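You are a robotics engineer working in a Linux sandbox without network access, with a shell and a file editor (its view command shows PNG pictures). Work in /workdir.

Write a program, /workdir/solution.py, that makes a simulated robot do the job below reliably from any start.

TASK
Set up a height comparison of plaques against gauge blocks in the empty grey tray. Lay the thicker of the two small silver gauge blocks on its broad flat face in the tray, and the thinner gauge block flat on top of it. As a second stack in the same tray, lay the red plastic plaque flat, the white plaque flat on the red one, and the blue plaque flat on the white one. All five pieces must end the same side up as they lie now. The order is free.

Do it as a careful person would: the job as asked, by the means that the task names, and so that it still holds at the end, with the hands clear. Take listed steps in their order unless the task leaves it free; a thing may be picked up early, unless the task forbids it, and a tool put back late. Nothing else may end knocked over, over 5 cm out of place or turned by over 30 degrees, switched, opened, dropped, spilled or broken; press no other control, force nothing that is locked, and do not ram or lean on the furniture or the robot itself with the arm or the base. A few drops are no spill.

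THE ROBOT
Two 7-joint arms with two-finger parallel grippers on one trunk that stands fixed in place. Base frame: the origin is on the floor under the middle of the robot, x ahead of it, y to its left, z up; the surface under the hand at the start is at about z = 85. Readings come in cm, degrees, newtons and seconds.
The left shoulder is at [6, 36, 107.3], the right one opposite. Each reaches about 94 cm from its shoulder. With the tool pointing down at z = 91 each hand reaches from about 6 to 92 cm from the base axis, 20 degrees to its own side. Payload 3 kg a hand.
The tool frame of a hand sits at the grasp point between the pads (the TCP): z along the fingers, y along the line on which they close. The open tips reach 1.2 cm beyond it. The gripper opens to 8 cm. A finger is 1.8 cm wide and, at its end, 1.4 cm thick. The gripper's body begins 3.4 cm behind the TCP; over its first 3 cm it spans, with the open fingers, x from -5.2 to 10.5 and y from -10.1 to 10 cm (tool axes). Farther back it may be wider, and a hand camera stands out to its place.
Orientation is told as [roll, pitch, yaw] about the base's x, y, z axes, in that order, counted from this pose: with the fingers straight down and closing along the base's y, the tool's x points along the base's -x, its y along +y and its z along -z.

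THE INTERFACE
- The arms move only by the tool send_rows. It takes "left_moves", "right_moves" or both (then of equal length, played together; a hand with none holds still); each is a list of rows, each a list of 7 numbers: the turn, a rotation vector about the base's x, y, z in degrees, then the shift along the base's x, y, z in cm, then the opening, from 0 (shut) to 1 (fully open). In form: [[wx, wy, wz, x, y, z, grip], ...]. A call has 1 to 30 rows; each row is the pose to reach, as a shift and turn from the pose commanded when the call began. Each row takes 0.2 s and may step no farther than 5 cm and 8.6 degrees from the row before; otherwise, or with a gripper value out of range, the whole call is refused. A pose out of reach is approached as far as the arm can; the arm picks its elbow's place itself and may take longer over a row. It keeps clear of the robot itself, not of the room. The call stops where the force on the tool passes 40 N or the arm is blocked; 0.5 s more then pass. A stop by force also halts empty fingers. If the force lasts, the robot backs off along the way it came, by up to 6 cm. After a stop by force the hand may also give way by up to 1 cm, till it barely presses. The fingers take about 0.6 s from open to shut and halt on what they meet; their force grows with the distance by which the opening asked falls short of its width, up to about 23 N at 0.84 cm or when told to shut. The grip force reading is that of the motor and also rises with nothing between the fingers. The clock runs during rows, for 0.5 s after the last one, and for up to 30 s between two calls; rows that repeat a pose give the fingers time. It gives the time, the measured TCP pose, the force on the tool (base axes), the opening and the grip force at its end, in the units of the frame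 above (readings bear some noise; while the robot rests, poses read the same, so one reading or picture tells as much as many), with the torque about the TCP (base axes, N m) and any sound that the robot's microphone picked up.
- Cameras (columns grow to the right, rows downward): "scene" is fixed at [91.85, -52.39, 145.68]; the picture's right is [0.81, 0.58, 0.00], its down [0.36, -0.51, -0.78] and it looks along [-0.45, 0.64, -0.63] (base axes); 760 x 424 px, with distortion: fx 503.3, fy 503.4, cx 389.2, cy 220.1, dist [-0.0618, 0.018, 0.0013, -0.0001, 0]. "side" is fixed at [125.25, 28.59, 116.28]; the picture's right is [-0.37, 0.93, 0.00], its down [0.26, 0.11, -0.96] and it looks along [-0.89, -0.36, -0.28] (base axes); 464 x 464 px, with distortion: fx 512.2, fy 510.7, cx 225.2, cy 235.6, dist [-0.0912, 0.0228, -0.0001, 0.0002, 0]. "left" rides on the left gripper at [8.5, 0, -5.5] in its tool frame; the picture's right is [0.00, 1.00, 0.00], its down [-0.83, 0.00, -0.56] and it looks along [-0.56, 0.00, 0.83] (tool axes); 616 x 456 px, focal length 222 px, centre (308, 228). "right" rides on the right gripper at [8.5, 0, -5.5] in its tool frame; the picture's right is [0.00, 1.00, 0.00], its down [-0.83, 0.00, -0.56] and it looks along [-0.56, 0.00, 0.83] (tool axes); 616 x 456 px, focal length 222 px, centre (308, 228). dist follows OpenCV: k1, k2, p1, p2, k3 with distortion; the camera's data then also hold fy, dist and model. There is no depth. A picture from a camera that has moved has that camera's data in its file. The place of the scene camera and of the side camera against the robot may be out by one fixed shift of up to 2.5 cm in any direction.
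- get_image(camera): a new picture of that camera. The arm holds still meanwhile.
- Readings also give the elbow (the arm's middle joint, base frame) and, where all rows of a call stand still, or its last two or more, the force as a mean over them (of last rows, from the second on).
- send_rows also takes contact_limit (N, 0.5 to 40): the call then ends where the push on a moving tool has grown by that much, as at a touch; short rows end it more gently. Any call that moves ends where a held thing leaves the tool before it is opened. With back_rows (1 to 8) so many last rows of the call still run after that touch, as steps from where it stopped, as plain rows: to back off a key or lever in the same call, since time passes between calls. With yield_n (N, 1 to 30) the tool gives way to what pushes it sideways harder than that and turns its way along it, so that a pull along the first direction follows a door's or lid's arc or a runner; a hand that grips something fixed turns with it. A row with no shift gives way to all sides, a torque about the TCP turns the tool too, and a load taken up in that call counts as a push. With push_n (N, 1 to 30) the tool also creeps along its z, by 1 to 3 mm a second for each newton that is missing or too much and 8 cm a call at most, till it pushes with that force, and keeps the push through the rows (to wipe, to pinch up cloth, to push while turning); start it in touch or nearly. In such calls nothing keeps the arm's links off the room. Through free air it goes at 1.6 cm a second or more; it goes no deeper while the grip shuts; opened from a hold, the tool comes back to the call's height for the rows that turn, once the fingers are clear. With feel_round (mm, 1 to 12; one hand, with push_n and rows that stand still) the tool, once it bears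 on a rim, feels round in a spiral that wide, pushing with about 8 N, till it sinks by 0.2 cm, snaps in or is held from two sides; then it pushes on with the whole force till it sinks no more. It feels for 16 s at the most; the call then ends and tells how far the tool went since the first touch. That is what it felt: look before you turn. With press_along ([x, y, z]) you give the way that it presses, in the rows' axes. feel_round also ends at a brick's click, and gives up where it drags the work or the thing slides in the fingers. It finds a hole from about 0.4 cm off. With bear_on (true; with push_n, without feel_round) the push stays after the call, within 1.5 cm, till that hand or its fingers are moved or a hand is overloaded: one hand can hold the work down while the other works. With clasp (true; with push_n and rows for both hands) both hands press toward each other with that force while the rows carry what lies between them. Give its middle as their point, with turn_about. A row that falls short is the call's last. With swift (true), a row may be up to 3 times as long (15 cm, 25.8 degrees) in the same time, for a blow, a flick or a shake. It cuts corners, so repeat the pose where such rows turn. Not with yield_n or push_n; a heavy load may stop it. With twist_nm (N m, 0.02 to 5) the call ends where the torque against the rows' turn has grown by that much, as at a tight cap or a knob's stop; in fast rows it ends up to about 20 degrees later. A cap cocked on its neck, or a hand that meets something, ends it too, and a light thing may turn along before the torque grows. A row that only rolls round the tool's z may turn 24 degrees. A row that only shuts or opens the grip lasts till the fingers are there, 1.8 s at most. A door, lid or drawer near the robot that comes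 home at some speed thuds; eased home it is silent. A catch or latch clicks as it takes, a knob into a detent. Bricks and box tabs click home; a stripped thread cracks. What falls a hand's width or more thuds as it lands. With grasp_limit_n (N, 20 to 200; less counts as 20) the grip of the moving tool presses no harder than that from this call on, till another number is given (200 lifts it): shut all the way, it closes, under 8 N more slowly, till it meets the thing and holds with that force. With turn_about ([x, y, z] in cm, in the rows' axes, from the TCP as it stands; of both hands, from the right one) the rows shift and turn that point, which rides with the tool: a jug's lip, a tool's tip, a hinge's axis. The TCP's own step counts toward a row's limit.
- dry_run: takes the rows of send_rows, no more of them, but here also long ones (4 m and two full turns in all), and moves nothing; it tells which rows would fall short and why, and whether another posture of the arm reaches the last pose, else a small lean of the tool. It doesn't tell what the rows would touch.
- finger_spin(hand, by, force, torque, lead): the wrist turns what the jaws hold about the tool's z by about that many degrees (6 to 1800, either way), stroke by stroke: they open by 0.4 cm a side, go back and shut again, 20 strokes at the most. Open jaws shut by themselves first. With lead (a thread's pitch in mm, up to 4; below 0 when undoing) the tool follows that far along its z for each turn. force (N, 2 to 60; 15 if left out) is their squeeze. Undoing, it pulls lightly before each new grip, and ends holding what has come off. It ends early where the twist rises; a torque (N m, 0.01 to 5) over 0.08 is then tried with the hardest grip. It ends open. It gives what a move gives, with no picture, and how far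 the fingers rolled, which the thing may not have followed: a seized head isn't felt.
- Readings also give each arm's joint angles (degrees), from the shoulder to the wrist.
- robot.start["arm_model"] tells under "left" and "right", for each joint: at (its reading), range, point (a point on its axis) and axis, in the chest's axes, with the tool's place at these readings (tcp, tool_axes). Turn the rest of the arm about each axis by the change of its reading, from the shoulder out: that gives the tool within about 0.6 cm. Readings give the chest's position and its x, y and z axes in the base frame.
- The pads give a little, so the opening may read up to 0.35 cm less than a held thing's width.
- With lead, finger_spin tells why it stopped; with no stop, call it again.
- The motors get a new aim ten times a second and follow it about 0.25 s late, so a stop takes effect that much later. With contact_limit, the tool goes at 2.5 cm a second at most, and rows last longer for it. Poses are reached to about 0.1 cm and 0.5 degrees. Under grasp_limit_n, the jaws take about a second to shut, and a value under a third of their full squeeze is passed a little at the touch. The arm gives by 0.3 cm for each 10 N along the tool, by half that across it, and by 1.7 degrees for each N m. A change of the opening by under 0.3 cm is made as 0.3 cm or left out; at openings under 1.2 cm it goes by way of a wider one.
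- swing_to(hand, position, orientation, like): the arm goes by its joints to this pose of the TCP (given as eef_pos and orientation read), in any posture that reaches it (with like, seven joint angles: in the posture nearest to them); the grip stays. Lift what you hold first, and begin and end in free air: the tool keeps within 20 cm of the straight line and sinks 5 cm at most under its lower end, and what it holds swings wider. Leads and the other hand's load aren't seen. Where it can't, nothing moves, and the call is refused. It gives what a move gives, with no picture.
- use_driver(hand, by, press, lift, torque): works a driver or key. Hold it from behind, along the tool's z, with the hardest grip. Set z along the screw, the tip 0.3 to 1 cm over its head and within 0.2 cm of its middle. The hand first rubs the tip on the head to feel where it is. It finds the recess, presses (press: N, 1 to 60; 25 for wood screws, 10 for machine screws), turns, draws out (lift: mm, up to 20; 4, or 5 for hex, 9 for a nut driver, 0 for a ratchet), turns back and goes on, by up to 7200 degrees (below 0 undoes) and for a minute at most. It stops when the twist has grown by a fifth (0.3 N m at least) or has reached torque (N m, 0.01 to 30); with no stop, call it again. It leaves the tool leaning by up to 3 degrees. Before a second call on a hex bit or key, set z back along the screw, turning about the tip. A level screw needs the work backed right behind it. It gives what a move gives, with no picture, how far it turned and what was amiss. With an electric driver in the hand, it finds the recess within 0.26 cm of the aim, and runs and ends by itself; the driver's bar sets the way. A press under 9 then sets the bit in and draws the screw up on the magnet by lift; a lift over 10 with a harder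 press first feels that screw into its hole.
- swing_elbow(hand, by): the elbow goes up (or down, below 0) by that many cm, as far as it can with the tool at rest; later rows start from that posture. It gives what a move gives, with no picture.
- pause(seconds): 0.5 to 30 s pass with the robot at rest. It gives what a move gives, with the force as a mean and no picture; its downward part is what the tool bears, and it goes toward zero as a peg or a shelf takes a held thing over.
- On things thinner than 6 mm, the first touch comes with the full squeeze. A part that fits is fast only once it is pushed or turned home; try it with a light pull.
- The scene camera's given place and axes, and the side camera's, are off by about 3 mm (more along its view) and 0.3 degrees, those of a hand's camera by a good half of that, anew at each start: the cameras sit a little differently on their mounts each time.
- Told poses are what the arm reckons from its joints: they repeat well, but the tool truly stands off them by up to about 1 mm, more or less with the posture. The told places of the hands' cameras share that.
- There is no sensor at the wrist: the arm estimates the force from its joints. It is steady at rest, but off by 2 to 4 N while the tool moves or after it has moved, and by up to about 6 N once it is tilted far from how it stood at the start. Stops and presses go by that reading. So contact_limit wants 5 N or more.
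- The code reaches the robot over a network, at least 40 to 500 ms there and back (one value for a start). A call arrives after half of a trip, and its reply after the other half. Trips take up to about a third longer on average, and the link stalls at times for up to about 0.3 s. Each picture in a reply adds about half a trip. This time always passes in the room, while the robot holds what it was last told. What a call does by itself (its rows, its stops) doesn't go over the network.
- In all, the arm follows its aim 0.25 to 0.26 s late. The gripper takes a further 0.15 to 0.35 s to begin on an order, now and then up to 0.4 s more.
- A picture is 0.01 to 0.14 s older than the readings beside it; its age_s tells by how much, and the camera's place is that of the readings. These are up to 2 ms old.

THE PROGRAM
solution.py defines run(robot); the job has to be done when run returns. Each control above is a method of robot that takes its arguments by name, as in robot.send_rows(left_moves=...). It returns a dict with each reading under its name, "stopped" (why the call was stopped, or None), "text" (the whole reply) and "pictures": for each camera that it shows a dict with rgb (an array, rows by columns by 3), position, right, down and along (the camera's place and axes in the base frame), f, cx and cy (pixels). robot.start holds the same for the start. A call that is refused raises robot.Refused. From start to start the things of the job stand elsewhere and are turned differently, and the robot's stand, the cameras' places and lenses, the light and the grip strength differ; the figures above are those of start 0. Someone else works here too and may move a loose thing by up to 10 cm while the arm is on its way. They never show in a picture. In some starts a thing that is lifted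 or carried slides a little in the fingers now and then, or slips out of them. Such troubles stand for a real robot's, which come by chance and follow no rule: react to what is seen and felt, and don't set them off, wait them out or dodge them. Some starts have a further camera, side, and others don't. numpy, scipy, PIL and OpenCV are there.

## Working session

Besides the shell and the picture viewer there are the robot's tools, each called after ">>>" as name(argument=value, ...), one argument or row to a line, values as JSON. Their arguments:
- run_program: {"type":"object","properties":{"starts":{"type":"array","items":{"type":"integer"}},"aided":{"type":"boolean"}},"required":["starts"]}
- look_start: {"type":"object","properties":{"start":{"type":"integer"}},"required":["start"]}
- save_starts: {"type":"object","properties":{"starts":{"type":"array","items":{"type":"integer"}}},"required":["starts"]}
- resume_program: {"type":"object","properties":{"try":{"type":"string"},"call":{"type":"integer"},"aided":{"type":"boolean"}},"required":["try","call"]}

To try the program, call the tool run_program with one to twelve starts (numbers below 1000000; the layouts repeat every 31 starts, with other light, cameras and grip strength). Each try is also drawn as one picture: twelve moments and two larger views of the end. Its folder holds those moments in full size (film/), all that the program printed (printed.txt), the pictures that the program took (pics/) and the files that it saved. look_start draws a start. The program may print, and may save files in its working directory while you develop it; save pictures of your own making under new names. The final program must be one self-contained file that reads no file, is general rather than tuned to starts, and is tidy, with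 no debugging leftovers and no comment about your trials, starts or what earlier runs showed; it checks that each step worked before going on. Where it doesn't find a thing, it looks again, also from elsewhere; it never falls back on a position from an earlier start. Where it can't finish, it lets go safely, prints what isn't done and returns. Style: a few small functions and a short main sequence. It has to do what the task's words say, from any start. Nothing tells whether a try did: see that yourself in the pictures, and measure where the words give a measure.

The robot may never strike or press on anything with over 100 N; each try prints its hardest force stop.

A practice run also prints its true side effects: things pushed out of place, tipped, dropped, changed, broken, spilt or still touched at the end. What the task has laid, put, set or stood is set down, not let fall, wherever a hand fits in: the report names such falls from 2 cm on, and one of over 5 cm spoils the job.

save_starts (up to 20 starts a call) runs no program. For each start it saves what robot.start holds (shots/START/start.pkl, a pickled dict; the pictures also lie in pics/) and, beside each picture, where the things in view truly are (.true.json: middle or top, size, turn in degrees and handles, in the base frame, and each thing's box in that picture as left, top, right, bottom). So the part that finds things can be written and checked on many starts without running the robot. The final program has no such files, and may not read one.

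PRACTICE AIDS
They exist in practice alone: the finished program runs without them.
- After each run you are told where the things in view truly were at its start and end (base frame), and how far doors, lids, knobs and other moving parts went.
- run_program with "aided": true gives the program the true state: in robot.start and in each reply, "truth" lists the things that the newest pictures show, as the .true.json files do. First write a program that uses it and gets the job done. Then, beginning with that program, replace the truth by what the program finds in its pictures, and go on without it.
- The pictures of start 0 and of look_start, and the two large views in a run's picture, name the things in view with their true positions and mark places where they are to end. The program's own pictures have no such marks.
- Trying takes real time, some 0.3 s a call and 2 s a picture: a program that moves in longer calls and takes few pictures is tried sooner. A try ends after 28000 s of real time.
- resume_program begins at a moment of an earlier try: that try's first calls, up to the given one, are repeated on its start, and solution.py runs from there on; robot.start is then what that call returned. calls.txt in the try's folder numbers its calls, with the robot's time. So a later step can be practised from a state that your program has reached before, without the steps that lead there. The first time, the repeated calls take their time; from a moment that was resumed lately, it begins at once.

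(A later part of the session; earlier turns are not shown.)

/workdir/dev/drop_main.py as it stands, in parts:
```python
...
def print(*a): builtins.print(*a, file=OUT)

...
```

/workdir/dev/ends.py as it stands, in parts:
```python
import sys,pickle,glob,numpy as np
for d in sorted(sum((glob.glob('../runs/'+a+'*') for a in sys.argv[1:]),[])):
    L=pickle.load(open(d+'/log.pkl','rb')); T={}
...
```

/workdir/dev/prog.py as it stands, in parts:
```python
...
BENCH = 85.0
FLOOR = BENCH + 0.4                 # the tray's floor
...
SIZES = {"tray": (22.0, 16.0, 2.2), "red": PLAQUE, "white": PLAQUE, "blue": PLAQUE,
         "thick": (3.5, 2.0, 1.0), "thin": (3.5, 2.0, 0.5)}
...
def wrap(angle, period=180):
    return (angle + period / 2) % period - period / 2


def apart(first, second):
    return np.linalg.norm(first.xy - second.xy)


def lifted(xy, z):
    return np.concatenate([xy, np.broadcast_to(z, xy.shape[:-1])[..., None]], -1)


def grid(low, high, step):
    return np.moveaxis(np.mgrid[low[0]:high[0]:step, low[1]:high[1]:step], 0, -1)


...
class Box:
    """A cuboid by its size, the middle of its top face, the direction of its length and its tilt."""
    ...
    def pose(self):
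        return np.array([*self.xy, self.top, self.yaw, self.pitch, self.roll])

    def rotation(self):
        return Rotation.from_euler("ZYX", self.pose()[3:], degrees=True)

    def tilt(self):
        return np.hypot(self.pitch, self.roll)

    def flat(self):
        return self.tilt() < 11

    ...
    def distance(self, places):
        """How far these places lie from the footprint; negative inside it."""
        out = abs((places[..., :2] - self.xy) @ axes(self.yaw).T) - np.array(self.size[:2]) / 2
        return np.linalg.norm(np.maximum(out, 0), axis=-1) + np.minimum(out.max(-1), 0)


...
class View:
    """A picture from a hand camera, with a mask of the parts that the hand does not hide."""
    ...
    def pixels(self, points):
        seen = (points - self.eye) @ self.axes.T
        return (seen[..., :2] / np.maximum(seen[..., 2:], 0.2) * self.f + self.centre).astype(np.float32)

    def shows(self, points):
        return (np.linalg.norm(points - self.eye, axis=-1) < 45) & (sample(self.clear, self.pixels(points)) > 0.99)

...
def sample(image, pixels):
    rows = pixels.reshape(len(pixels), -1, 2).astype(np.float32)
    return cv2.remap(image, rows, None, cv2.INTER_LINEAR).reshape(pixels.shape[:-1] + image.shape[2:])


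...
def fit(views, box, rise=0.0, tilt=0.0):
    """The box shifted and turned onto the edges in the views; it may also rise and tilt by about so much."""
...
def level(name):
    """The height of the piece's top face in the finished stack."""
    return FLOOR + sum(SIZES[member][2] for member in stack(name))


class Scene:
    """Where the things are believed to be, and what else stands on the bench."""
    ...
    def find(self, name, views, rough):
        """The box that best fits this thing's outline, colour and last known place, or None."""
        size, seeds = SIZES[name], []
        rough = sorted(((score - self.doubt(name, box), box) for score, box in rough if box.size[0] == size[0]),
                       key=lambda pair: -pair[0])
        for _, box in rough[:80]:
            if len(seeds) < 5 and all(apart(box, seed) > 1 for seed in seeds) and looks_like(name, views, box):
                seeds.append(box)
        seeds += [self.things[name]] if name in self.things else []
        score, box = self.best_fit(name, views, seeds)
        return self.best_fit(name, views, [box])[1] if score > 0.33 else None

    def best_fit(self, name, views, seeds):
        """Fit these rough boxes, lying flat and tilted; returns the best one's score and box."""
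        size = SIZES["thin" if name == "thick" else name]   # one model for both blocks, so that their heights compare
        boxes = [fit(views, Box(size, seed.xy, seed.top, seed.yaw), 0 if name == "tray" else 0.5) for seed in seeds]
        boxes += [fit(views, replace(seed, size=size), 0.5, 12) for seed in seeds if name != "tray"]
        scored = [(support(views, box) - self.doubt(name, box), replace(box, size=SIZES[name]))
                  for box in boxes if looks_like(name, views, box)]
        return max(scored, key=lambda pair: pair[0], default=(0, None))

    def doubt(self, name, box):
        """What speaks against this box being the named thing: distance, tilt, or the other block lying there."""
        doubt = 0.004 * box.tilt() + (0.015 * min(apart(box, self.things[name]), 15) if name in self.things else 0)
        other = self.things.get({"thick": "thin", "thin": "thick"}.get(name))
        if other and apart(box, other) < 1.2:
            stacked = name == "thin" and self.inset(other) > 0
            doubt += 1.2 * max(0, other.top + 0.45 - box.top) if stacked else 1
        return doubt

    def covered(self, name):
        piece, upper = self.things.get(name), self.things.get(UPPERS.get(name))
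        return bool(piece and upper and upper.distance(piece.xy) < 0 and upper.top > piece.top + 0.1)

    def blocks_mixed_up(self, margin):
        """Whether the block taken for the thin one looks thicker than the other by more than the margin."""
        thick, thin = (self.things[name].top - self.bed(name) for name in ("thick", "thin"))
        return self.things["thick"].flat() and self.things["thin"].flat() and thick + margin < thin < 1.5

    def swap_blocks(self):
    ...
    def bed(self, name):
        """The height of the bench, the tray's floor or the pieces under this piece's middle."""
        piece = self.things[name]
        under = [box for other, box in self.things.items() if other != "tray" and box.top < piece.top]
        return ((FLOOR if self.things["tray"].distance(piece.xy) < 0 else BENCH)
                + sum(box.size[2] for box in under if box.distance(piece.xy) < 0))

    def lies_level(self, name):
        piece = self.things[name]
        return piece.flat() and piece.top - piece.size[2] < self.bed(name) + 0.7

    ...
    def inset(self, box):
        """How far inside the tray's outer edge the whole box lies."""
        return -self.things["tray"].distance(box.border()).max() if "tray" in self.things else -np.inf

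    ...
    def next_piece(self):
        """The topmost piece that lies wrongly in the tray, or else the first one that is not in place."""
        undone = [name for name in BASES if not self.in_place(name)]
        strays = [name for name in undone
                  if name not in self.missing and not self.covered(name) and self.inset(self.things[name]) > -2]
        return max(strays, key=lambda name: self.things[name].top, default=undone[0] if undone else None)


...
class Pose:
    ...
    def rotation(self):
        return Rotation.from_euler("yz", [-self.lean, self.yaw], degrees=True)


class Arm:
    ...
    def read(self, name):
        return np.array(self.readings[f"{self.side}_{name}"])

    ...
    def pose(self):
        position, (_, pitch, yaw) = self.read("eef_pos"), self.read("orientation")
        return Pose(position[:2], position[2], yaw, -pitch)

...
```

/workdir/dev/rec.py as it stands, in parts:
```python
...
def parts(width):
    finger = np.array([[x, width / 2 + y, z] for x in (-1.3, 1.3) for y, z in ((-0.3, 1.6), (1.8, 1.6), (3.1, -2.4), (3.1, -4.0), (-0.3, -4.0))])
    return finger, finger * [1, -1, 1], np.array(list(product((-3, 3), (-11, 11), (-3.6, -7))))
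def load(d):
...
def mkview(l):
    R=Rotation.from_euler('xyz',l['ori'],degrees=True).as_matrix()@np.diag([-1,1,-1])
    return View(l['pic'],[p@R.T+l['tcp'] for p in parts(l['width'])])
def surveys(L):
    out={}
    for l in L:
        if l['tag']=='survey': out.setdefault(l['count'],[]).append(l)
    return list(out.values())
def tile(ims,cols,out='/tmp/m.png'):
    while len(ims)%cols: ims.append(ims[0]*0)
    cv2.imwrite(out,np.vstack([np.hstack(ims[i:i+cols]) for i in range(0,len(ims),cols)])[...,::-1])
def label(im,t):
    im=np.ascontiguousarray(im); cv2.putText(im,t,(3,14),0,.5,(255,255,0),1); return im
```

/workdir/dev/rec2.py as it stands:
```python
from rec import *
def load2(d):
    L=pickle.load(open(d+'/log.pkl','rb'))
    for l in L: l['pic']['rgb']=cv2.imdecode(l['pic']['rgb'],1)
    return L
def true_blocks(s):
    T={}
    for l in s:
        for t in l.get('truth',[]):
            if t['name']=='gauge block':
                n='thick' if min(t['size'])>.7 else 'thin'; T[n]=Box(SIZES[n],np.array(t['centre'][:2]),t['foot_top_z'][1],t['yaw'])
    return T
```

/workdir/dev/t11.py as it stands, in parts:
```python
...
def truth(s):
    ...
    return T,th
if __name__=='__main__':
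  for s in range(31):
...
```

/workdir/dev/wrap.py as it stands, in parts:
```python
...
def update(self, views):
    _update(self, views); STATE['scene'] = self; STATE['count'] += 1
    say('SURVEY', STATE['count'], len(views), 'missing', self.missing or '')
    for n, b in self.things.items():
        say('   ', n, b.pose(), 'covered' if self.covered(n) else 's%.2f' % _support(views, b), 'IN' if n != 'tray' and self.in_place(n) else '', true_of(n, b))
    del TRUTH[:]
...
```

```bash
cd /workdir/dev && cat > show2.py <<'EOF'
from rec2 import *
def patch(v,xy,top,r=4.5,n=150):
    pts=lifted(grid(np.array(xy)-r,np.array(xy)+r-1e-6,2*r/n),top)[::-1,::-1]
    im=sample(v.rgb,v.pixels(pts)); ok=v.shows(pts)
    return np.clip(im*(0.4+0.6*ok[...,None]),0,255).astype(np.uint8)
if __name__=='__main__':
    ims=[]
    for a in sys.argv[1:]:
        d,c,n=a.split(':'); S=[s for s in surveys(load2('../runs/'+d)) if s[0]['count']==int(c)-1][0]
        T=true_blocks(S)[n]
        ims+=[label(patch(mkview(l),T.xy,T.top),a[4:] if i==0 else l['side']) for i,l in enumerate(S[:8])]
    tile(ims,8)
EOF
python3 show2.py 016_start23:6:thick 016_start23:8:thick 016_start0:13:thin 016_start27:7:thick 016_start8:8:thin 016_start4:8:thin
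```

```text
(no output)
```

View /tmp/m.png

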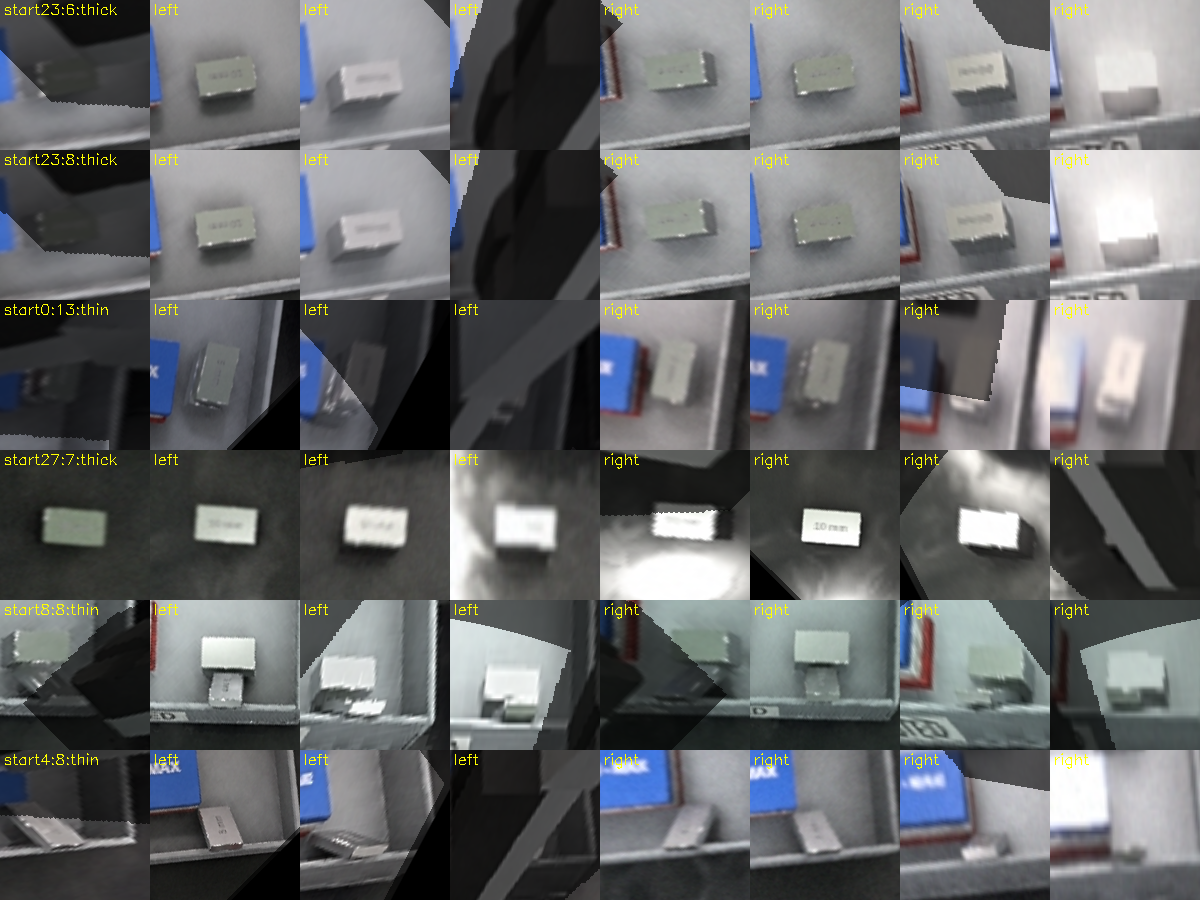

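```bash
cd /workdir/dev && cat > bench.py <<'EOF'
import importlib,sys,os,pickle,glob,time
import numpy as np, cv2
cv2.setNumThreads(1)
from multiprocessing import Pool
P=importlib.import_module(os.environ.get('MOD','prog'))
from rec2 import load2,surveys,parts
from scipy.spatial.transform import Rotation
def mkview(l):
    R=Rotation.from_euler('xyz',l['ori'],degrees=True).as_matrix()@np.diag([-1,1,-1])
    return P.View(l['pic'],[p@R.T+l['tcp'] for p in parts(l['width'])])
_out=P.outlines
def job(d):
    res=[]; os.makedirs('/tmp/cache',exist_ok=True)
    for s in surveys(load2(d)):
        if len(s)!=8 or s[0].get('belief') is None: continue
        T={}
        for l in s:
            for t in l.get('truth',[]):
                if t['name']=='gauge block': T['thick' if min(t['size'])>.7 else 'thin']=t
        B={k:P.Box(**v) for k,v in s[0]['belief'].items()}
        if len(T)<2 or 'tray' not in B or not {'thick','thin'}<=set(B): continue
        if all(B['tray'].distance(np.array(t['centre'][:2]))>2.5 for t in T.values()) and not os.environ.get('ALL'): continue
        if np.linalg.norm(B['thick'].xy-T['thick']['centre'][:2])>np.linalg.norm(B['thick'].xy-T['thin']['centre'][:2])+1.5 and np.linalg.norm(B['thin'].xy-T['thin']['centre'][:2])>1.5: continue
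        key='/tmp/cache/%s_%d'%(os.path.basename(d),s[0]['count'])
        def outlines(views,size,top):
            f=key+'_%.1f_%.1f.pkl'%(size[0],top)
            if not os.path.exists(f): pickle.dump([(a,b.__dict__) for a,b in _out(views,size,top)],open(f,'wb'))
            return [(a,P.Box(**b)) for a,b in pickle.load(open(f,'rb'))]
        P.outlines=outlines
        V=[mkview(l) for l in s]
        for rep in range(int(os.environ.get('REP',1))):
            sc=P.Scene(); sc.things={k:P.Box(**v) for k,v in s[0]['belief'].items()}
            got={}; _bf=sc.best_fit
            def bf(name,*a,**k):
                r=_bf(name,*a,**k); got.setdefault(name,r[0]); return r
            sc.best_fit=bf; sc.update(V)
            stacked=np.linalg.norm(np.subtract(T['thick']['centre'],T['thin']['centre'])[:2])<1.0
            for n,t in T.items():
                b=sc.things[n]; c=np.array(t['centre'][:2]); tilt=min(t['tilt'],180-t['tilt'])
                if n=='thick' and stacked and sc.covered(n) or tilt>60: continue
                dist=B['tray'].distance(c)
                kind='lean' if tilt>5 else 'bench' if dist>1 else 'rim' if t['foot_top_z'][0]>87 else 'stack' if stacked else 'onplaq' if t['foot_top_z'][0]>85.6 else 'tray'
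                mid=b.pose()[:3]-b.rotation().apply([0,0,b.size[2]/2])
                res.append(dict(id='%s:%d:%s'%(os.path.basename(d),s[0]['count']+1,n),kind=kind,missing=n in sc.missing,e=np.linalg.norm(mid[:2]-c),dz=mid[2]-t['centre'][2],a=abs(P.wrap(b.yaw-t['yaw'])),dt=abs(b.tilt()-tilt),tilt=tilt,s=got.get(n,0),level=sc.lies_level(n)))
    return res
if __name__=='__main__':
    ds=[d for a in sys.argv[1:] for d in sorted(glob.glob('../runs/'+a+'*')) if os.path.exists(d+'/log.pkl')]
    t0=time.time(); R=sum(Pool(2).map(job,ds,1),[])
    for kind in ('bench','tray','stack','onplaq','rim','lean'):
        r=[x for x in R if x['kind']==kind]
        if not r: continue
        bad=[x for x in r if x['missing'] or x['e']>.45 or x['a']>7 or x['dt']>(14 if kind=='lean' else 10.9) or (kind in('bench','tray','stack') and not x['level'])]
        print(kind,len(r),'bad',len(bad),'e50/95 %.2f %.2f'%tuple(np.percentile([x['e'] for x in r],[50,95])),'s0/5/50 %.2f %.2f %.2f'%tuple(np.percentile([x['s'] for x in r],[0,5,50])),'dt95 %.0f'%np.percentile([x['dt'] for x in r],95))
        for x in bad[:int(os.environ.get('SHOW',8))]: print('    ',x['id'],'MISSING' if x['missing'] else '','e%.2f dz%.2f a%.0f dt%.0f/%d s%.2f'%(x['e'],x['dz'],x['a'],x['dt'],x['tilt'],x['s']))
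    print('%.0fs'%(time.time()-t0))
EOF
python3 bench.py 009 012 013 014_start4 014_start5 016
```

```text
bench 36 bad 3 e50/95 0.16 2.30 s0/5/50 0.23 0.31 0.79 dt95 2
     016_start8:11:thick MISSING e2.30 dz0.00 a1 dt0/0 s0.23
     016_start8:12:thick MISSING e2.30 dz0.00 a1 dt0/0 s0.30
     016_start8:13:thick MISSING e2.30 dz0.00 a1 dt0/0 s0.31
tray 60 bad 3 e50/95 0.15 0.45 s0/5/50 0.34 0.43 0.60 dt95 7
     016_start0:7:thick  e3.58 dz0.16 a15 dt0/0 s0.42
     016_start23:8:thick  e0.64 dz-0.81 a6 dt10/0 s0.43
     016_start27:9:thick  e0.46 dz-0.33 a1 dt0/0 s0.58
stack 20 bad 0 e50/95 0.15 0.26 s0/5/50 0.45 0.48 0.61 dt95 3
rim 1 bad 0 e50/95 0.06 0.06 s0/5/50 0.56 0.56 0.56 dt95 0
lean 15 bad 12 e50/95 0.60 15.69 s0/5/50 0.35 0.36 0.43 dt95 37
     016_start0:6:thin  e0.55 dz0.38 a89 dt28/33 s0.47
     016_start0:7:thin  e4.54 dz-0.13 a5 dt32/32 s0.50
     016_start18:10:thin  e0.41 dz-1.00 a14 dt36/36 s0.38
     016_start4:8:thin  e0.62 dz-1.39 a18 dt35/35 s0.40
     016_start4:9:thin  e0.60 dz-1.27 a13 dt35/35 s0.40
     016_start4:10:thin  e0.56 dz-1.60 a10 dt34/34 s0.38
     016_start4:11:thin  e0.59 dz-1.60 a10 dt34/34 s0.43
     016_start8:9:thin  e0.71 dz-0.46 a86 dt10/38 s0.36
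245s
```

```bash
cd /workdir/dev && python3 - <<'EOF'
s=open('prog.py').read()
a='''        boxes += [fit(views, replace(seed, size=size), 0.5, 12) for seed in seeds if name != "tray"]
'''
fin='''        boxes += [fit(views, Box((*size[:2], level(name) - FLOOR), seed.xy, level(name), seed.yaw))
                  for seed in seeds if name != "tray" and self.inset(seed) > 0]
'''
open('vA.py','w').write(s.replace(a,a+fin))
lean='''        boxes += [fit(views, Box(size, seed.xy, BENCH + 2, yaw, pitch), 0.4, 8)
                  for seed in seeds if size[0] < 4 and -2.5 < self.inset(seed) < 1
                  for yaw, pitch in product([wrap(self.things["tray"].yaw, 90)], (-35, 35))]
'''
open('vB.py','w').write(s.replace(a,a+fin+lean).replace("doubt = 0.004 * box.tilt()","doubt = 0.004 * min(box.tilt(), 15)"))
EOF
for m in vA vB; do echo $m; MOD=$m SHOW=12 python3 bench.py 009 012 013 014_start4 014_start5 016; done
```

```text
vA
bench 36 bad 3 e50/95 0.16 2.30 s0/5/50 0.23 0.31 0.79 dt95 2
     016_start8:11:thick MISSING e2.30 dz0.00 a1 dt0/0 s0.23
     016_start8:12:thick MISSING e2.30 dz0.00 a1 dt0/0 s0.30
     016_start8:13:thick MISSING e2.30 dz0.00 a1 dt0/0 s0.31
tray 60 bad 5 e50/95 0.16 0.67 s0/5/50 0.00 0.00 0.59 dt95 5
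     014_start48:12:thin  e2.56 dz1.05 a4 dt0/0 s0.55
     016_start0:7:thick  e3.58 dz0.16 a14 dt0/0 s0.43
     016_start0:12:thin MISSING e9.02 dz-0.64 a0 dt0/0 s0.28
     016_start23:8:thick  e0.57 dz-0.76 a2 dt0/0 s0.43
     016_start27:9:thick  e0.46 dz-0.31 a1 dt0/0 s0.58
stack 21 bad 2 e50/95 0.16 0.34 s0/5/50 0.00 0.23 0.61 dt95 0
     016_start0:13:thin MISSING e0.31 dz0.05 a1 dt0/0 s0.23
     016_start23:9:thick  e0.74 dz0.50 a12 dt0/0 s0.00
rim 1 bad 0 e50/95 0.05 0.05 s0/5/50 0.56 0.56 0.56 dt95 0
lean 15 bad 12 e50/95 1.06 15.69 s0/5/50 0.39 0.39 0.47 dt95 38
     016_start0:6:thin  e0.46 dz0.34 a87 dt33/33 s0.47
     016_start0:7:thin  e4.54 dz-0.13 a5 dt32/32 s0.50
     016_start4:8:thin  e0.62 dz-1.39 a18 dt35/35 s0.40
     016_start4:9:thin  e0.60 dz-1.27 a13 dt35/35 s0.40
     016_start4:10:thin  e8.89 dz0.05 a89 dt34/34 s0.40
     016_start4:11:thin  e0.59 dz-1.61 a10 dt34/34 s0.43
     016_start8:8:thin  e1.06 dz1.01 a89 dt37/37 s0.39
     016_start8:9:thin  e2.23 dz-0.05 a89 dt38/38 s0.47
     016_start8:10:thin  e2.20 dz-0.05 a87 dt38/38 s0.43
     016_start8:11:thin  e15.67 dz-0.89 a87 dt30/33 s0.55
     016_start8:12:thin  e15.70 dz-0.83 a88 dt30/33 s0.84
     016_start8:13:thin  e15.68 dz-0.88 a88 dt31/33 s0.74
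190s
vB
bench 36 bad 3 e50/95 0.16 2.30 s0/5/50 0.23 0.29 0.79 dt95 2
     016_start8:11:thick MISSING e2.30 dz0.00 a1 dt0/0 s0.23
     016_start8:12:thick MISSING e2.30 dz0.00 a1 dt0/0 s0.30
     016_start8:13:thick MISSING e2.30 dz0.00 a1 dt0/0 s0.28
tray 60 bad 4 e50/95 0.16 0.53 s0/5/50 0.00 0.39 0.60 dt95 8
     014_start48:12:thin  e2.56 dz1.05 a4 dt0/0 s0.55
     016_start0:7:thick  e4.47 dz0.26 a11 dt34/0 s0.48
     016_start27:8:thick  e2.05 dz-1.85 a74 dt38/0 s0.36
     016_start27:9:thick  e0.45 dz-0.32 a1 dt0/0 s0.58
stack 21 bad 2 e50/95 0.15 0.35 s0/5/50 0.24 0.45 0.62 dt95 6
     014_start43:6:thin  e5.15 dz-0.38 a64 dt53/0 s0.57
     016_start0:13:thin MISSING e0.31 dz0.05 a1 dt0/0 s0.24
rim 1 bad 0 e50/95 0.05 0.05 s0/5/50 0.56 0.56 0.56 dt95 0
lean 15 bad 5 e50/95 0.14 15.69 s0/5/50 0.47 0.48 0.53 dt95 31
     016_start0:6:thin  e0.11 dz0.15 a5 dt18/33 s0.47
     016_start0:7:thin  e4.54 dz-0.13 a5 dt32/32 s0.50
     016_start8:11:thin  e15.68 dz-0.89 a87 dt30/33 s0.55
     016_start8:12:thin  e15.71 dz-0.83 a88 dt31/33 s0.85
     016_start8:13:thin  e15.68 dz-0.89 a88 dt31/33 s0.74
217s
```

```bash
cd /workdir/dev && python3 - <<'EOF'
s=open('prog.py').read()
def rep(s,a,b):
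    assert s.count(a)==1,(s.count(a),a)
    return s.replace(a,b)
s=rep(s,'''        seeds += [self.things[name]] if name in self.things else []
        score, box = self.best_fit(name, views, seeds)
        return self.best_fit(name, views, [box])[1] if score > 0.33 else None
''','''        score, box = self.best_fit(name, views, seeds + self.expected(name))
        return self.best_fit(name, views, [box])[1] if score > 0.33 else None

    def expected(self, name):
        """The thing as last known; a block last known at the tray's wall may also lean on it."""
        known, tray = self.things.get(name), self.things.get("tray")
        if name in ("thick", "thin") and known and tray and abs(tray.distance(known.xy)) < 2.2:
            return [known] + [Box(known.size, known.xy, BENCH + 2, wrap(tray.yaw, 90), pitch) for pitch in (-35, 35)]
        return [known] if known else []
''')
s=rep(s,'''        doubt = 0.004 * box.tilt() + (0.015 * min(apart(box, self.things[name]), 15) if name in self.things else 0)
''','''        doubt = 0.004 * min(box.tilt(), 20)
        doubt += 0.015 * min(apart(box, self.things[name]), 15) if name in self.things else 0
        doubt += 0.2 * max(0, FLOOR + SIZES[name][2] - box.top) if self.inset(box) > 0 else 0
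''')
open('vC.py','w').write(s)
s=rep(s,'''        boxes += [fit(views, replace(seed, size=size), 0.5, 12) for seed in seeds if name != "tray"]
''','''        boxes += [fit(views, replace(seed, size=size), 0.5, 12) for seed in seeds if name != "tray"]
        boxes += [fit(views, Box(SIZES[name], seed.xy, level(name), seed.yaw)) for seed in seeds[-1:] if name != "tray" and self.inset(seed) > 0]
''')
open('vD.py','w').write(s)
EOF
for m in vC vD; do echo $m; MOD=$m SHOW=12 python3 bench.py 009 012 013 014_start4 014_start5 016; done
```

```text
vC
bench 36 bad 3 e50/95 0.16 2.30 s0/5/50 0.23 0.28 0.79 dt95 2
     016_start8:11:thick MISSING e2.30 dz0.00 a1 dt0/0 s0.23
     016_start8:12:thick MISSING e2.30 dz0.00 a1 dt0/0 s0.30
     016_start8:13:thick MISSING e2.30 dz0.00 a1 dt0/0 s0.25
tray 60 bad 5 e50/95 0.14 2.85 s0/5/50 0.14 0.39 0.59 dt95 8
     016_start0:7:thick  e4.48 dz0.28 a12 dt34/0 s0.45
     016_start0:12:thin MISSING e9.02 dz-0.64 a0 dt0/0 s0.14
     016_start23:7:thick  e4.02 dz1.19 a89 dt0/0 s0.36
     016_start27:8:thick  e2.79 dz-1.72 a71 dt41/0 s0.41
     016_start27:9:thick  e0.46 dz-0.31 a1 dt0/0 s0.52
stack 20 bad 1 e50/95 0.14 0.32 s0/5/50 0.17 0.44 0.61 dt95 3
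     016_start0:13:thin MISSING e0.31 dz0.05 a1 dt0/0 s0.17
rim 1 bad 1 e50/95 1.64 1.64 s0/5/50 0.56 0.56 0.56 dt95 0
     016_start23:7:thin  e1.64 dz-2.15 a3 dt0/0 s0.56
lean 15 bad 7 e50/95 0.24 15.69 s0/5/50 0.37 0.39 0.50 dt95 34
     016_start0:6:thin  e0.46 dz0.36 a87 dt33/33 s0.47
     016_start0:7:thin  e4.54 dz-0.13 a5 dt32/32 s0.50
     016_start4:8:thin  e0.62 dz-1.38 a18 dt35/35 s0.40
     016_start8:9:thin  e1.15 dz-0.58 a69 dt3/38 s0.37
     016_start8:11:thin  e15.68 dz-0.90 a87 dt30/33 s0.55
     016_start8:12:thin  e15.71 dz-0.83 a88 dt30/33 s0.85
     016_start8:13:thin  e15.68 dz-0.89 a88 dt31/33 s0.74
164s
vD
bench 36 bad 3 e50/95 0.17 2.30 s0/5/50 0.23 0.31 0.79 dt95 3
     016_start8:11:thick MISSING e2.30 dz0.00 a1 dt0/0 s0.23
     016_start8:12:thick MISSING e2.30 dz0.00 a1 dt0/0 s0.30
     016_start8:13:thick MISSING e2.30 dz0.00 a1 dt0/0 s0.31
tray 60 bad 5 e50/95 0.15 4.04 s0/5/50 0.14 0.40 0.60 dt95 7
     016_start0:7:thick  e4.48 dz0.30 a13 dt35/0 s0.44
     016_start0:12:thin MISSING e9.02 dz-0.64 a0 dt0/0 s0.14
     016_start23:7:thick  e4.02 dz1.19 a90 dt0/0 s0.36
     016_start27:8:thick  e5.45 dz0.38 a33 dt72/0 s0.49
     016_start27:9:thick  e0.46 dz-0.33 a1 dt0/0 s0.52
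stack 20 bad 1 e50/95 0.14 0.32 s0/5/50 0.24 0.45 0.61 dt95 1
     016_start0:13:thin MISSING e0.31 dz0.05 a1 dt0/0 s0.24
rim 1 bad 1 e50/95 1.64 1.64 s0/5/50 0.57 0.57 0.57 dt95 0
     016_start23:7:thin  e1.64 dz-2.19 a3 dt0/0 s0.57
lean 15 bad 7 e50/95 0.24 15.69 s0/5/50 0.40 0.40 0.51 dt95 36
     016_start0:6:thin  e0.44 dz0.41 a85 dt33/33 s0.47
     016_start0:7:thin  e4.54 dz-0.13 a5 dt32/32 s0.50
     016_start4:8:thin  e0.62 dz-1.39 a17 dt35/35 s0.40
     016_start8:9:thin  e0.56 dz-0.05 a87 dt38/38 s0.40
     016_start8:11:thin  e15.68 dz-0.90 a87 dt30/33 s0.55
     016_start8:12:thin  e15.71 dz-0.86 a87 dt33/33 s0.84
     016_start8:13:thin  e15.68 dz-0.89 a88 dt31/33 s0.74
203s
```

```bash
cd /workdir/runs && for n in thick thin red white blue; do echo -n "$n: "; grep -hE "^ *[0-9.]+ +$n \[.* IN " 0{09,12,13,14,16}*/log.txt | grep -v covered | sed 's/\[ */[/' | awk '{print $5}' | sort -n | python3 -c "
import sys,numpy as np
v=np.array([float(x) for x in sys.stdin]); print(len(v),np.percentile(v,[0,3,10,50,90,97,100]).round(2))"; done; grep -E "SURVEY|thick|thin|lower|lay" 016_start0/log.txt | sed -n '/ 612.1 PLAN/,/ 834.5 PLAN/p' | cut -c1-140
```

```text
thick: 48 [85.6  86.02 86.16 86.36 86.62 86.65 86.66]
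thin: 18 [86.62 86.65 86.71 86.88 87.1  87.21 87.31]
red: 46 [85.25 85.36 85.44 85.73 86.   86.12 86.17]
white: 36 [86.04 86.09 86.18 86.35 86.62 86.74 86.74]
blue: 122 [86.36 86.5  86.57 86.7  86.91 87.02 87.11]
 612.1 PLAN thick 6 ('right', Grip(turn=180, ahead=0.0, lean=0), array([ 79.04, -12.3 ,  86.4 , 171.91,   0.  ,   0.  ]), '')
 635.3   lower 0.50 (1.2,) [-0.6 -0.3  1.8] [ 0.04 -0.  ] stopped in row 4 (right hand): the force
 644.2   lower 0.53 () [0.2 0.4 0.8] [-0.04  0.02] stopped in row 4 (right hand): the force
 647.0   lay True [ 79.   -12.28  86.4  171.91   0.     0.  ]
 682.2 SURVEY 11 8 missing 
 682.2     thin [ 78.41 -12.22  85.21 172.65   0.     0.  ] s0.47  [e0.61 a0 z85.9 t0]
 682.2     thick [ 71.33 -11.99  86.54 167.39   0.     0.  ] s0.53 IN [e0.25 a-0 z86.4 t180]
 682.2 PLAN thin 0 ('right', Grip(turn=270, ahead=0.0, lean=0), array([ 71.33, -11.99,  86.9 , 167.39,   0.  ,   0.  ]), '')
 735.1 SURVEY 12 8 missing 
 735.1     thin [ 80.02  -2.99  85.62 174.54   0.     0.  ] s0.48  [e0.44 a-2 z85.9 t0]
 735.1     thick [ 71.23 -12.09  86.63 167.01   0.     0.  ] s0.50 IN [e0.13 a-0 z86.4 t180]
 735.1 PLAN thin 1 ('right', Grip(turn=270, ahead=0.56, lean=7), array([ 71.23, -12.09,  86.9 , 167.01,   0.  ,   0.  ]), '')
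 756.0   lower 0.02 (1.2,) [-0.2 -0.8  1.3] [ 0.03 -0.05] stopped in row 15 (right hand): the forc
 764.5   lower 0.02 () [-1.6  0.   2. ] [ 0.1  -0.03] stopped in row 13 (right hand): the forc
 767.1   lay True [ 71.33 -12.11  86.9  167.01   0.     0.  ]
 799.6 SURVEY 13 8 missing {'thin'}
 799.6     thin [ 71.33 -12.11  86.9  167.01   0.     0.  ] s0.42  [e0.31 a1 z86.9 t0]
 799.6     thick [ 71.23 -12.09  86.63 167.01   0.     0.  ] covered IN [e0.13 a-0 z86.4 t180]
 834.5 SURVEY 14 16 missing 
 834.5     thin [ 71.4  -12.21  86.84 167.58   1.27 -12.63] s0.51  [e0.28 a0 z86.9 t0]
 834.5     thick [ 71.23 -12.09  86.63 167.01   0.     0.  ] covered IN [e0.13 a-0 z86.4 t180]
 834.5 PLAN thin 0 ('right', Grip(turn=270, ahead=0.0, lean=0), array([56. ,  2. , 85.5, 90. ,  0. ,  0. ]), 'RELAY')
```

```bash
cd /workdir/runs && python3 - <<'EOF'
import glob,re,numpy as np
D={'white':[],'blue':[],'thin':[]}; B={'white':'red','blue':'white','thin':'thick'}; seen=set()
for f in sorted(glob.glob('0[01][1-46,9]_*/log.txt')):
    for blk in open(f).read().split('SURVEY')[1:]:
        P={}
        for m in re.finditer(r'(red|white|blue|thick|thin) \[(.*?)\] (covered|s[\d.]+) (IN)? ?\[e([\d.]+) a\S+ z([\d.]+)',blk):
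            P[m[1]]=(list(map(float,m[2].split())),m[3],m[4],float(m[6]))
        for u,b in B.items():
            if u in P and b in P and P[u][1]!='covered' and np.hypot(*np.subtract(P[u][0][:2],P[b][0][:2]))<1 and P[u][0][0]>62:
                D[u].append((round(P[u][0][2]-P[b][0][2],2),P[b][0][2],f[:11],P[u][2]))
for u in D:
    v=sorted(D[u]); print(u,len(v),np.percentile([x[0] for x in v],[0,5,50,95,100]).round(2),v[:6])
print([(x[1],round(x[1]+x[0],2)) for x in D['thin']])
EOF
```

```text
white 41 [-0.36 -0.2   0.55  0.72  0.77] [(-0.36, 85.61, '014_start34', None), (-0.29, 85.61, '014_start34', None), (-0.2, 85.61, '014_start34', None), (0.29, 85.87, '012_start7/', 'IN'), (0.33, 85.87, '012_start7/', 'IN'), (0.37, 85.87, '012_start7/', 'IN')]
blue 120 [0.13 0.19 0.41 0.56 0.6 ] [(0.13, 86.33, '016_start27', 'IN'), (0.16, 86.39, '014_start43', 'IN'), (0.16, 86.39, '016_start4/', 'IN'), (0.17, 86.33, '016_start27', 'IN'), (0.17, 86.39, '016_start4/', 'IN'), (0.19, 86.33, '016_start27', 'IN')]
thin 20 [0.21 0.27 0.46 0.99 1.17] [(0.21, 86.63, '016_start0/', None), (0.27, 86.63, '016_start0/', None), (0.32, 86.61, '014_start43', 'IN'), (0.4, 86.28, '012_start19', 'IN'), (0.41, 86.36, '014_start48', 'IN'), (0.42, 86.57, '014_start40', 'IN')]
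[(86.23, 86.75), (86.06, 86.62), (86.58, 87.01), (86.28, 86.68), (86.38, 86.86), (86.65, 87.1), (86.27, 86.82), (86.33, 87.31), (86.57, 86.99), (86.61, 86.93), (86.36, 86.77), (86.28, 87.04), (86.63, 86.9), (86.63, 86.84), (86.41, 86.9), (86.53, 86.97), (86.65, 87.11), (85.6, 86.77), (85.99, 86.72), (86.36, 86.81)]
```

```bash
cd /workdir/dev && python3 - <<'EOF'
s=open('prog.py').read()
def rep(s,a,b):
    assert s.count(a)==1,(s.count(a),a)
    return s.replace(a,b)
s=rep(s,"upper.top > piece.top + 0.1)","upper.top > piece.top - 0.1)")
s=rep(s,"doubt += 1.2 * max(0, other.top + 0.45 - box.top) if stacked else 1","doubt += 2 * max(0, other.top + 0.25 - box.top) if stacked else 1")
open('prog.py','w').write(s)
open('vA.py','w').write(s)
s=rep(s,'''        other = self.things.get({"thick"''','''        if name != "tray" and self.inset(box) > 0:
            doubt += 0.3 * max(0, FLOOR + SIZES[name][2] - 0.3 - box.top)
        other = self.things.get({"thick"''')
open('vB.py','w').write(s)
a='''        boxes += [fit(views, replace(seed, size=size), 0.5, 12) for seed in seeds if name != "tray"]
'''
s=rep(s,a,a+'''        if size[0] < 4 and name in self.things and abs(self.things["tray"].distance(self.things[name].xy)) < 2.2:
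            boxes += [fit(views, Box(size, seed.xy, BENCH + 2, wrap(self.things["tray"].yaw, 90), pitch), 0.4, 6)
                      for seed, pitch in product(seeds, (-35, 35)) if apart(seed, self.things[name]) < 2]
''')
open('vC.py','w').write(s)
open('vD.py','w').write(s.replace("doubt = 0.004 * box.tilt()","doubt = 0.004 * min(box.tilt(), 20)"))
b=open('bench.py').read()
b=b.replace("        key='/tmp/cache","        if (d.endswith('016_start0') and s[0]['count']>=6) or (d.endswith('016_start8') and s[0]['count']>=9): continue\n        key='/tmp/cache")
open('bench.py','w').write(b)
EOF
(for m in vA vB vC vD; do echo $m; MOD=$m REP=2 SHOW=14 python3 bench.py 009 012 013 014_start4 014_start5 016 | grep -v ^bench; done) > /tmp/bench1.txt 2>&1; cat /tmp/bench1.txt
```

```text
Still running in the background as job /tmp/bash_jobs.1000/f84a3477dc93 (pid 5241).
```

```bash
for i in $(seq 55); do [ -f /tmp/bash_jobs.1000/f84a3477dc93/rc ] && break; sleep 10; done; cat /tmp/bench1.txt
```

```text
vA
     016_start23:8:thin  e14.68 dz0.07 a67 dt0/0 s0.75
     016_start23:8:thin  e14.47 dz0.05 a81 dt0/0 s0.76
tray 112 bad 6 e50/95 0.15 0.45 s0/5/50 0.39 0.43 0.60 dt95 7
     013_start20:19:thick  e0.47 dz-0.07 a0 dt0/0 s0.61
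     013_start20:19:thick  e0.48 dz-0.08 a0 dt0/0 s0.65
     016_start23:8:thick  e15.17 dz-1.00 a81 dt1/0 s0.43
     016_start23:8:thick  e15.15 dz-1.00 a81 dt1/0 s0.43
     016_start27:8:thick  e1.54 dz0.19 a2 dt36/0 s0.45
     016_start27:9:thick  e0.46 dz-0.31 a1 dt0/0 s0.58
stack 36 bad 0 e50/95 0.15 0.25 s0/5/50 0.46 0.51 0.66 dt95 5
rim 2 bad 0 e50/95 0.06 0.06 s0/5/50 0.56 0.56 0.56 dt95 0
lean 20 bad 16 e50/95 0.59 1.06 s0/5/50 0.36 0.37 0.40 dt95 38
     016_start0:6:thin  e0.45 dz0.37 a86 dt33/33 s0.47
     016_start0:6:thin  e0.47 dz0.40 a87 dt33/33 s0.47
     016_start18:10:thin  e0.74 dz-0.85 a21 dt36/36 s0.38
     016_start18:10:thin  e0.74 dz-0.85 a21 dt36/36 s0.39
     016_start4:8:thin  e0.61 dz-1.36 a18 dt35/35 s0.36
     016_start4:8:thin  e0.61 dz-1.39 a17 dt35/35 s0.40
     016_start4:9:thin  e0.59 dz-1.51 a10 dt35/35 s0.40
     016_start4:9:thin  e0.60 dz-1.51 a10 dt35/35 s0.40
     016_start4:10:thin  e0.56 dz-1.60 a9 dt34/34 s0.38
     016_start4:10:thin  e0.58 dz-1.64 a10 dt34/34 s0.38
     016_start4:11:thin  e0.56 dz-1.55 a8 dt34/34 s0.43
     016_start4:11:thin  e0.59 dz-1.60 a10 dt34/34 s0.43
     016_start8:8:thin  e1.06 dz1.01 a89 dt37/37 s0.39
     016_start8:8:thin  e1.07 dz1.02 a89 dt37/37 s0.38
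299s
vB
tray 112 bad 3 e50/95 0.13 0.39 s0/5/50 0.39 0.43 0.60 dt95 7
     013_start20:19:thick  e0.49 dz-0.09 a0 dt0/0 s0.63
     016_start27:9:thick  e0.46 dz-0.32 a1 dt0/0 s0.58
     016_start27:9:thick  e0.45 dz-0.32 a1 dt0/0 s0.57
stack 36 bad 0 e50/95 0.15 0.25 s0/5/50 0.46 0.51 0.66 dt95 5
rim 2 bad 0 e50/95 0.05 0.05 s0/5/50 0.56 0.56 0.56 dt95 0
lean 20 bad 15 e50/95 0.50 0.65 s0/5/50 0.38 0.38 0.40 dt95 37
     016_start0:6:thin  e0.47 dz0.37 a87 dt33/33 s0.47
     016_start0:6:thin  e0.44 dz0.41 a85 dt33/33 s0.46
     016_start18:10:thin  e0.16 dz-1.08 a0 dt36/36 s0.38
     016_start4:8:thin  e0.64 dz-1.58 a16 dt35/35 s0.40
     016_start4:8:thin  e0.53 dz-1.59 a8 dt35/35 s0.40
     016_start4:9:thin  e0.60 dz-1.27 a13 dt35/35 s0.40
     016_start4:9:thin  e0.59 dz-1.50 a10 dt35/35 s0.40
     016_start4:10:thin  e0.56 dz-1.59 a9 dt34/34 s0.38
     016_start4:10:thin  e0.56 dz-1.61 a10 dt34/34 s0.38
     016_start4:11:thin  e0.59 dz-1.59 a10 dt34/34 s0.43
     016_start4:11:thin  e0.60 dz-1.61 a10 dt34/34 s0.43
     016_start8:8:thin  e0.47 dz-0.61 a84 dt37/37 s0.38
     016_start8:8:thin  e0.47 dz-0.61 a84 dt37/37 s0.38
     016_start8:9:thin  e0.62 dz-0.55 a85 dt38/38 s0.41
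311s
vC
tray 112 bad 6 e50/95 0.14 0.44 s0/5/50 0.25 0.43 0.60 dt95 7
     013_start20:19:thick  e0.47 dz-0.07 a0 dt0/0 s0.61
     013_start20:19:thick  e0.48 dz-0.08 a0 dt0/0 s0.65
     016_start27:8:thick MISSING e0.70 dz0.00 a90 dt0/0 s0.25
     016_start27:8:thick  e1.77 dz0.35 a3 dt37/0 s0.44
     016_start27:9:thick  e0.46 dz-0.31 a1 dt0/0 s0.57
     016_start27:9:thick  e0.45 dz-0.32 a1 dt0/0 s0.58
stack 36 bad 0 e50/95 0.15 0.25 s0/5/50 0.46 0.51 0.66 dt95 5
rim 2 bad 0 e50/95 0.05 0.05 s0/5/50 0.56 0.56 0.56 dt95 0
lean 20 bad 4 e50/95 0.14 0.62 s0/5/50 0.37 0.40 0.47 dt95 38
     016_start0:6:thin  e0.48 dz0.39 a87 dt33/33 s0.48
     016_start0:6:thin  e0.44 dz0.41 a85 dt33/33 s0.48
     016_start8:9:thin  e0.62 dz-0.55 a85 dt38/38 s0.40
     016_start8:9:thin  e0.64 dz-0.57 a85 dt38/38 s0.37
325s
vD
tray 112 bad 5 e50/95 0.13 0.41 s0/5/50 0.39 0.44 0.60 dt95 8
     013_start20:19:thick  e0.49 dz-0.09 a0 dt0/0 s0.63
     016_start27:8:thick  e2.54 dz0.13 a8 dt57/0 s0.47
     016_start27:8:thick  e3.32 dz0.36 a65 dt76/0 s0.48
     016_start27:9:thick  e0.46 dz-0.31 a1 dt0/0 s0.57
     016_start27:9:thick  e0.46 dz-0.33 a1 dt0/0 s0.58
stack 36 bad 0 e50/95 0.15 0.25 s0/5/50 0.46 0.51 0.66 dt95 5
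rim 2 bad 0 e50/95 0.05 0.06 s0/5/50 0.56 0.56 0.56 dt95 0
lean 20 bad 4 e50/95 0.13 0.71 s0/5/50 0.37 0.42 0.50 dt95 33
     016_start0:6:thin  e0.45 dz0.38 a86 dt33/33 s0.47
     016_start0:6:thin  e0.46 dz0.35 a87 dt33/33 s0.46
     016_start8:9:thin  e0.94 dz-0.41 a73 dt2/38 s0.42
     016_start8:9:thin  e0.70 dz-0.46 a87 dt12/38 s0.37
332s
```

```bash
cd /workdir/dev && python3 - <<'EOF'
s=open('vB.py').read()
def rep(a,b):
    global s
    assert s.count(a)==1,(s.count(a),a)
    s=s.replace(a,b)
rep('''        """What speaks against this box being the named thing: distance, tilt, or the other block lying there."""
''','''        """What speaks against this box being the named thing: tilt, distance, lying too low, or the other block."""
''')
rep('''        """Whether the block taken for the thin one looks thicker than the other by more than the margin."""
        thick, thin = (self.things[name].top - self.bed(name) for name in ("thick", "thin"))
        return self.things["thick"].flat() and self.things["thin"].flat() and thick + margin < thin < 1.5
''','''        """Whether both blocks lie on the bench and the one taken for the thin one is higher by over the margin."""
        thick, thin = self.things["thick"], self.things["thin"]
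        on_bench = all(block.flat() and self.inset(block) < -4 for block in (thick, thin))
        return on_bench and thick.top + margin < thin.top < BENCH + 1.5
''')
rep('''        strays = [name for name in undone
                  if name not in self.missing and not self.covered(name) and self.inset(self.things[name]) > -2]
''','''        strays = [name for name in undone if name not in self.missing and not self.covered(name)
                  and (self.inset(self.things[name]) > -2 or not self.lies_level(name))]
''')
rep('''"""The topmost piece that lies wrongly in the tray, or else the first one that is not in place."""''',
    '''"""The topmost piece that lies askew or wrongly in the tray, or else the first one that is not in place."""''')
open('prog.py','w').write(s)
EOF
awk 'length>120{print FILENAME": "FNR": "length}' prog.py; python3 - <<'EOF'
import sys; sys.path.insert(0,'/workdir/dev')
import os; os.chdir('/workdir/dev')
from t11 import *
o=[]
for s in range(31):
    T,_=truth(s); sc=Scene(); sc.things=T
    o.append(round(max(sc.inset(T['thick']),sc.inset(T['thin'])),1))
print(o)
EOF
```

```text
[np.float64(-13.4), np.float64(-9.2), np.float64(-16.9), np.float64(-15.3), np.float64(-12.1), np.float64(-10.8), np.float64(-19.3), np.float64(-17.9), np.float64(-12.2), np.float64(-14.0), np.float64(-8.0), np.float64(-7.6), np.float64(-16.6), np.float64(-12.7), np.float64(-8.9), np.float64(-9.5), np.float64(-13.5), np.float64(-6.2), np.float64(-9.1), np.float64(-17.0), np.float64(-6.2), np.float64(-8.5), np.float64(-15.4), np.float64(-16.3), np.float64(-16.3), np.float64(-10.1), np.float64(-17.7), np.float64(-7.6), np.float64(-8.1), np.float64(-20.9), np.float64(-11.4)]
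```

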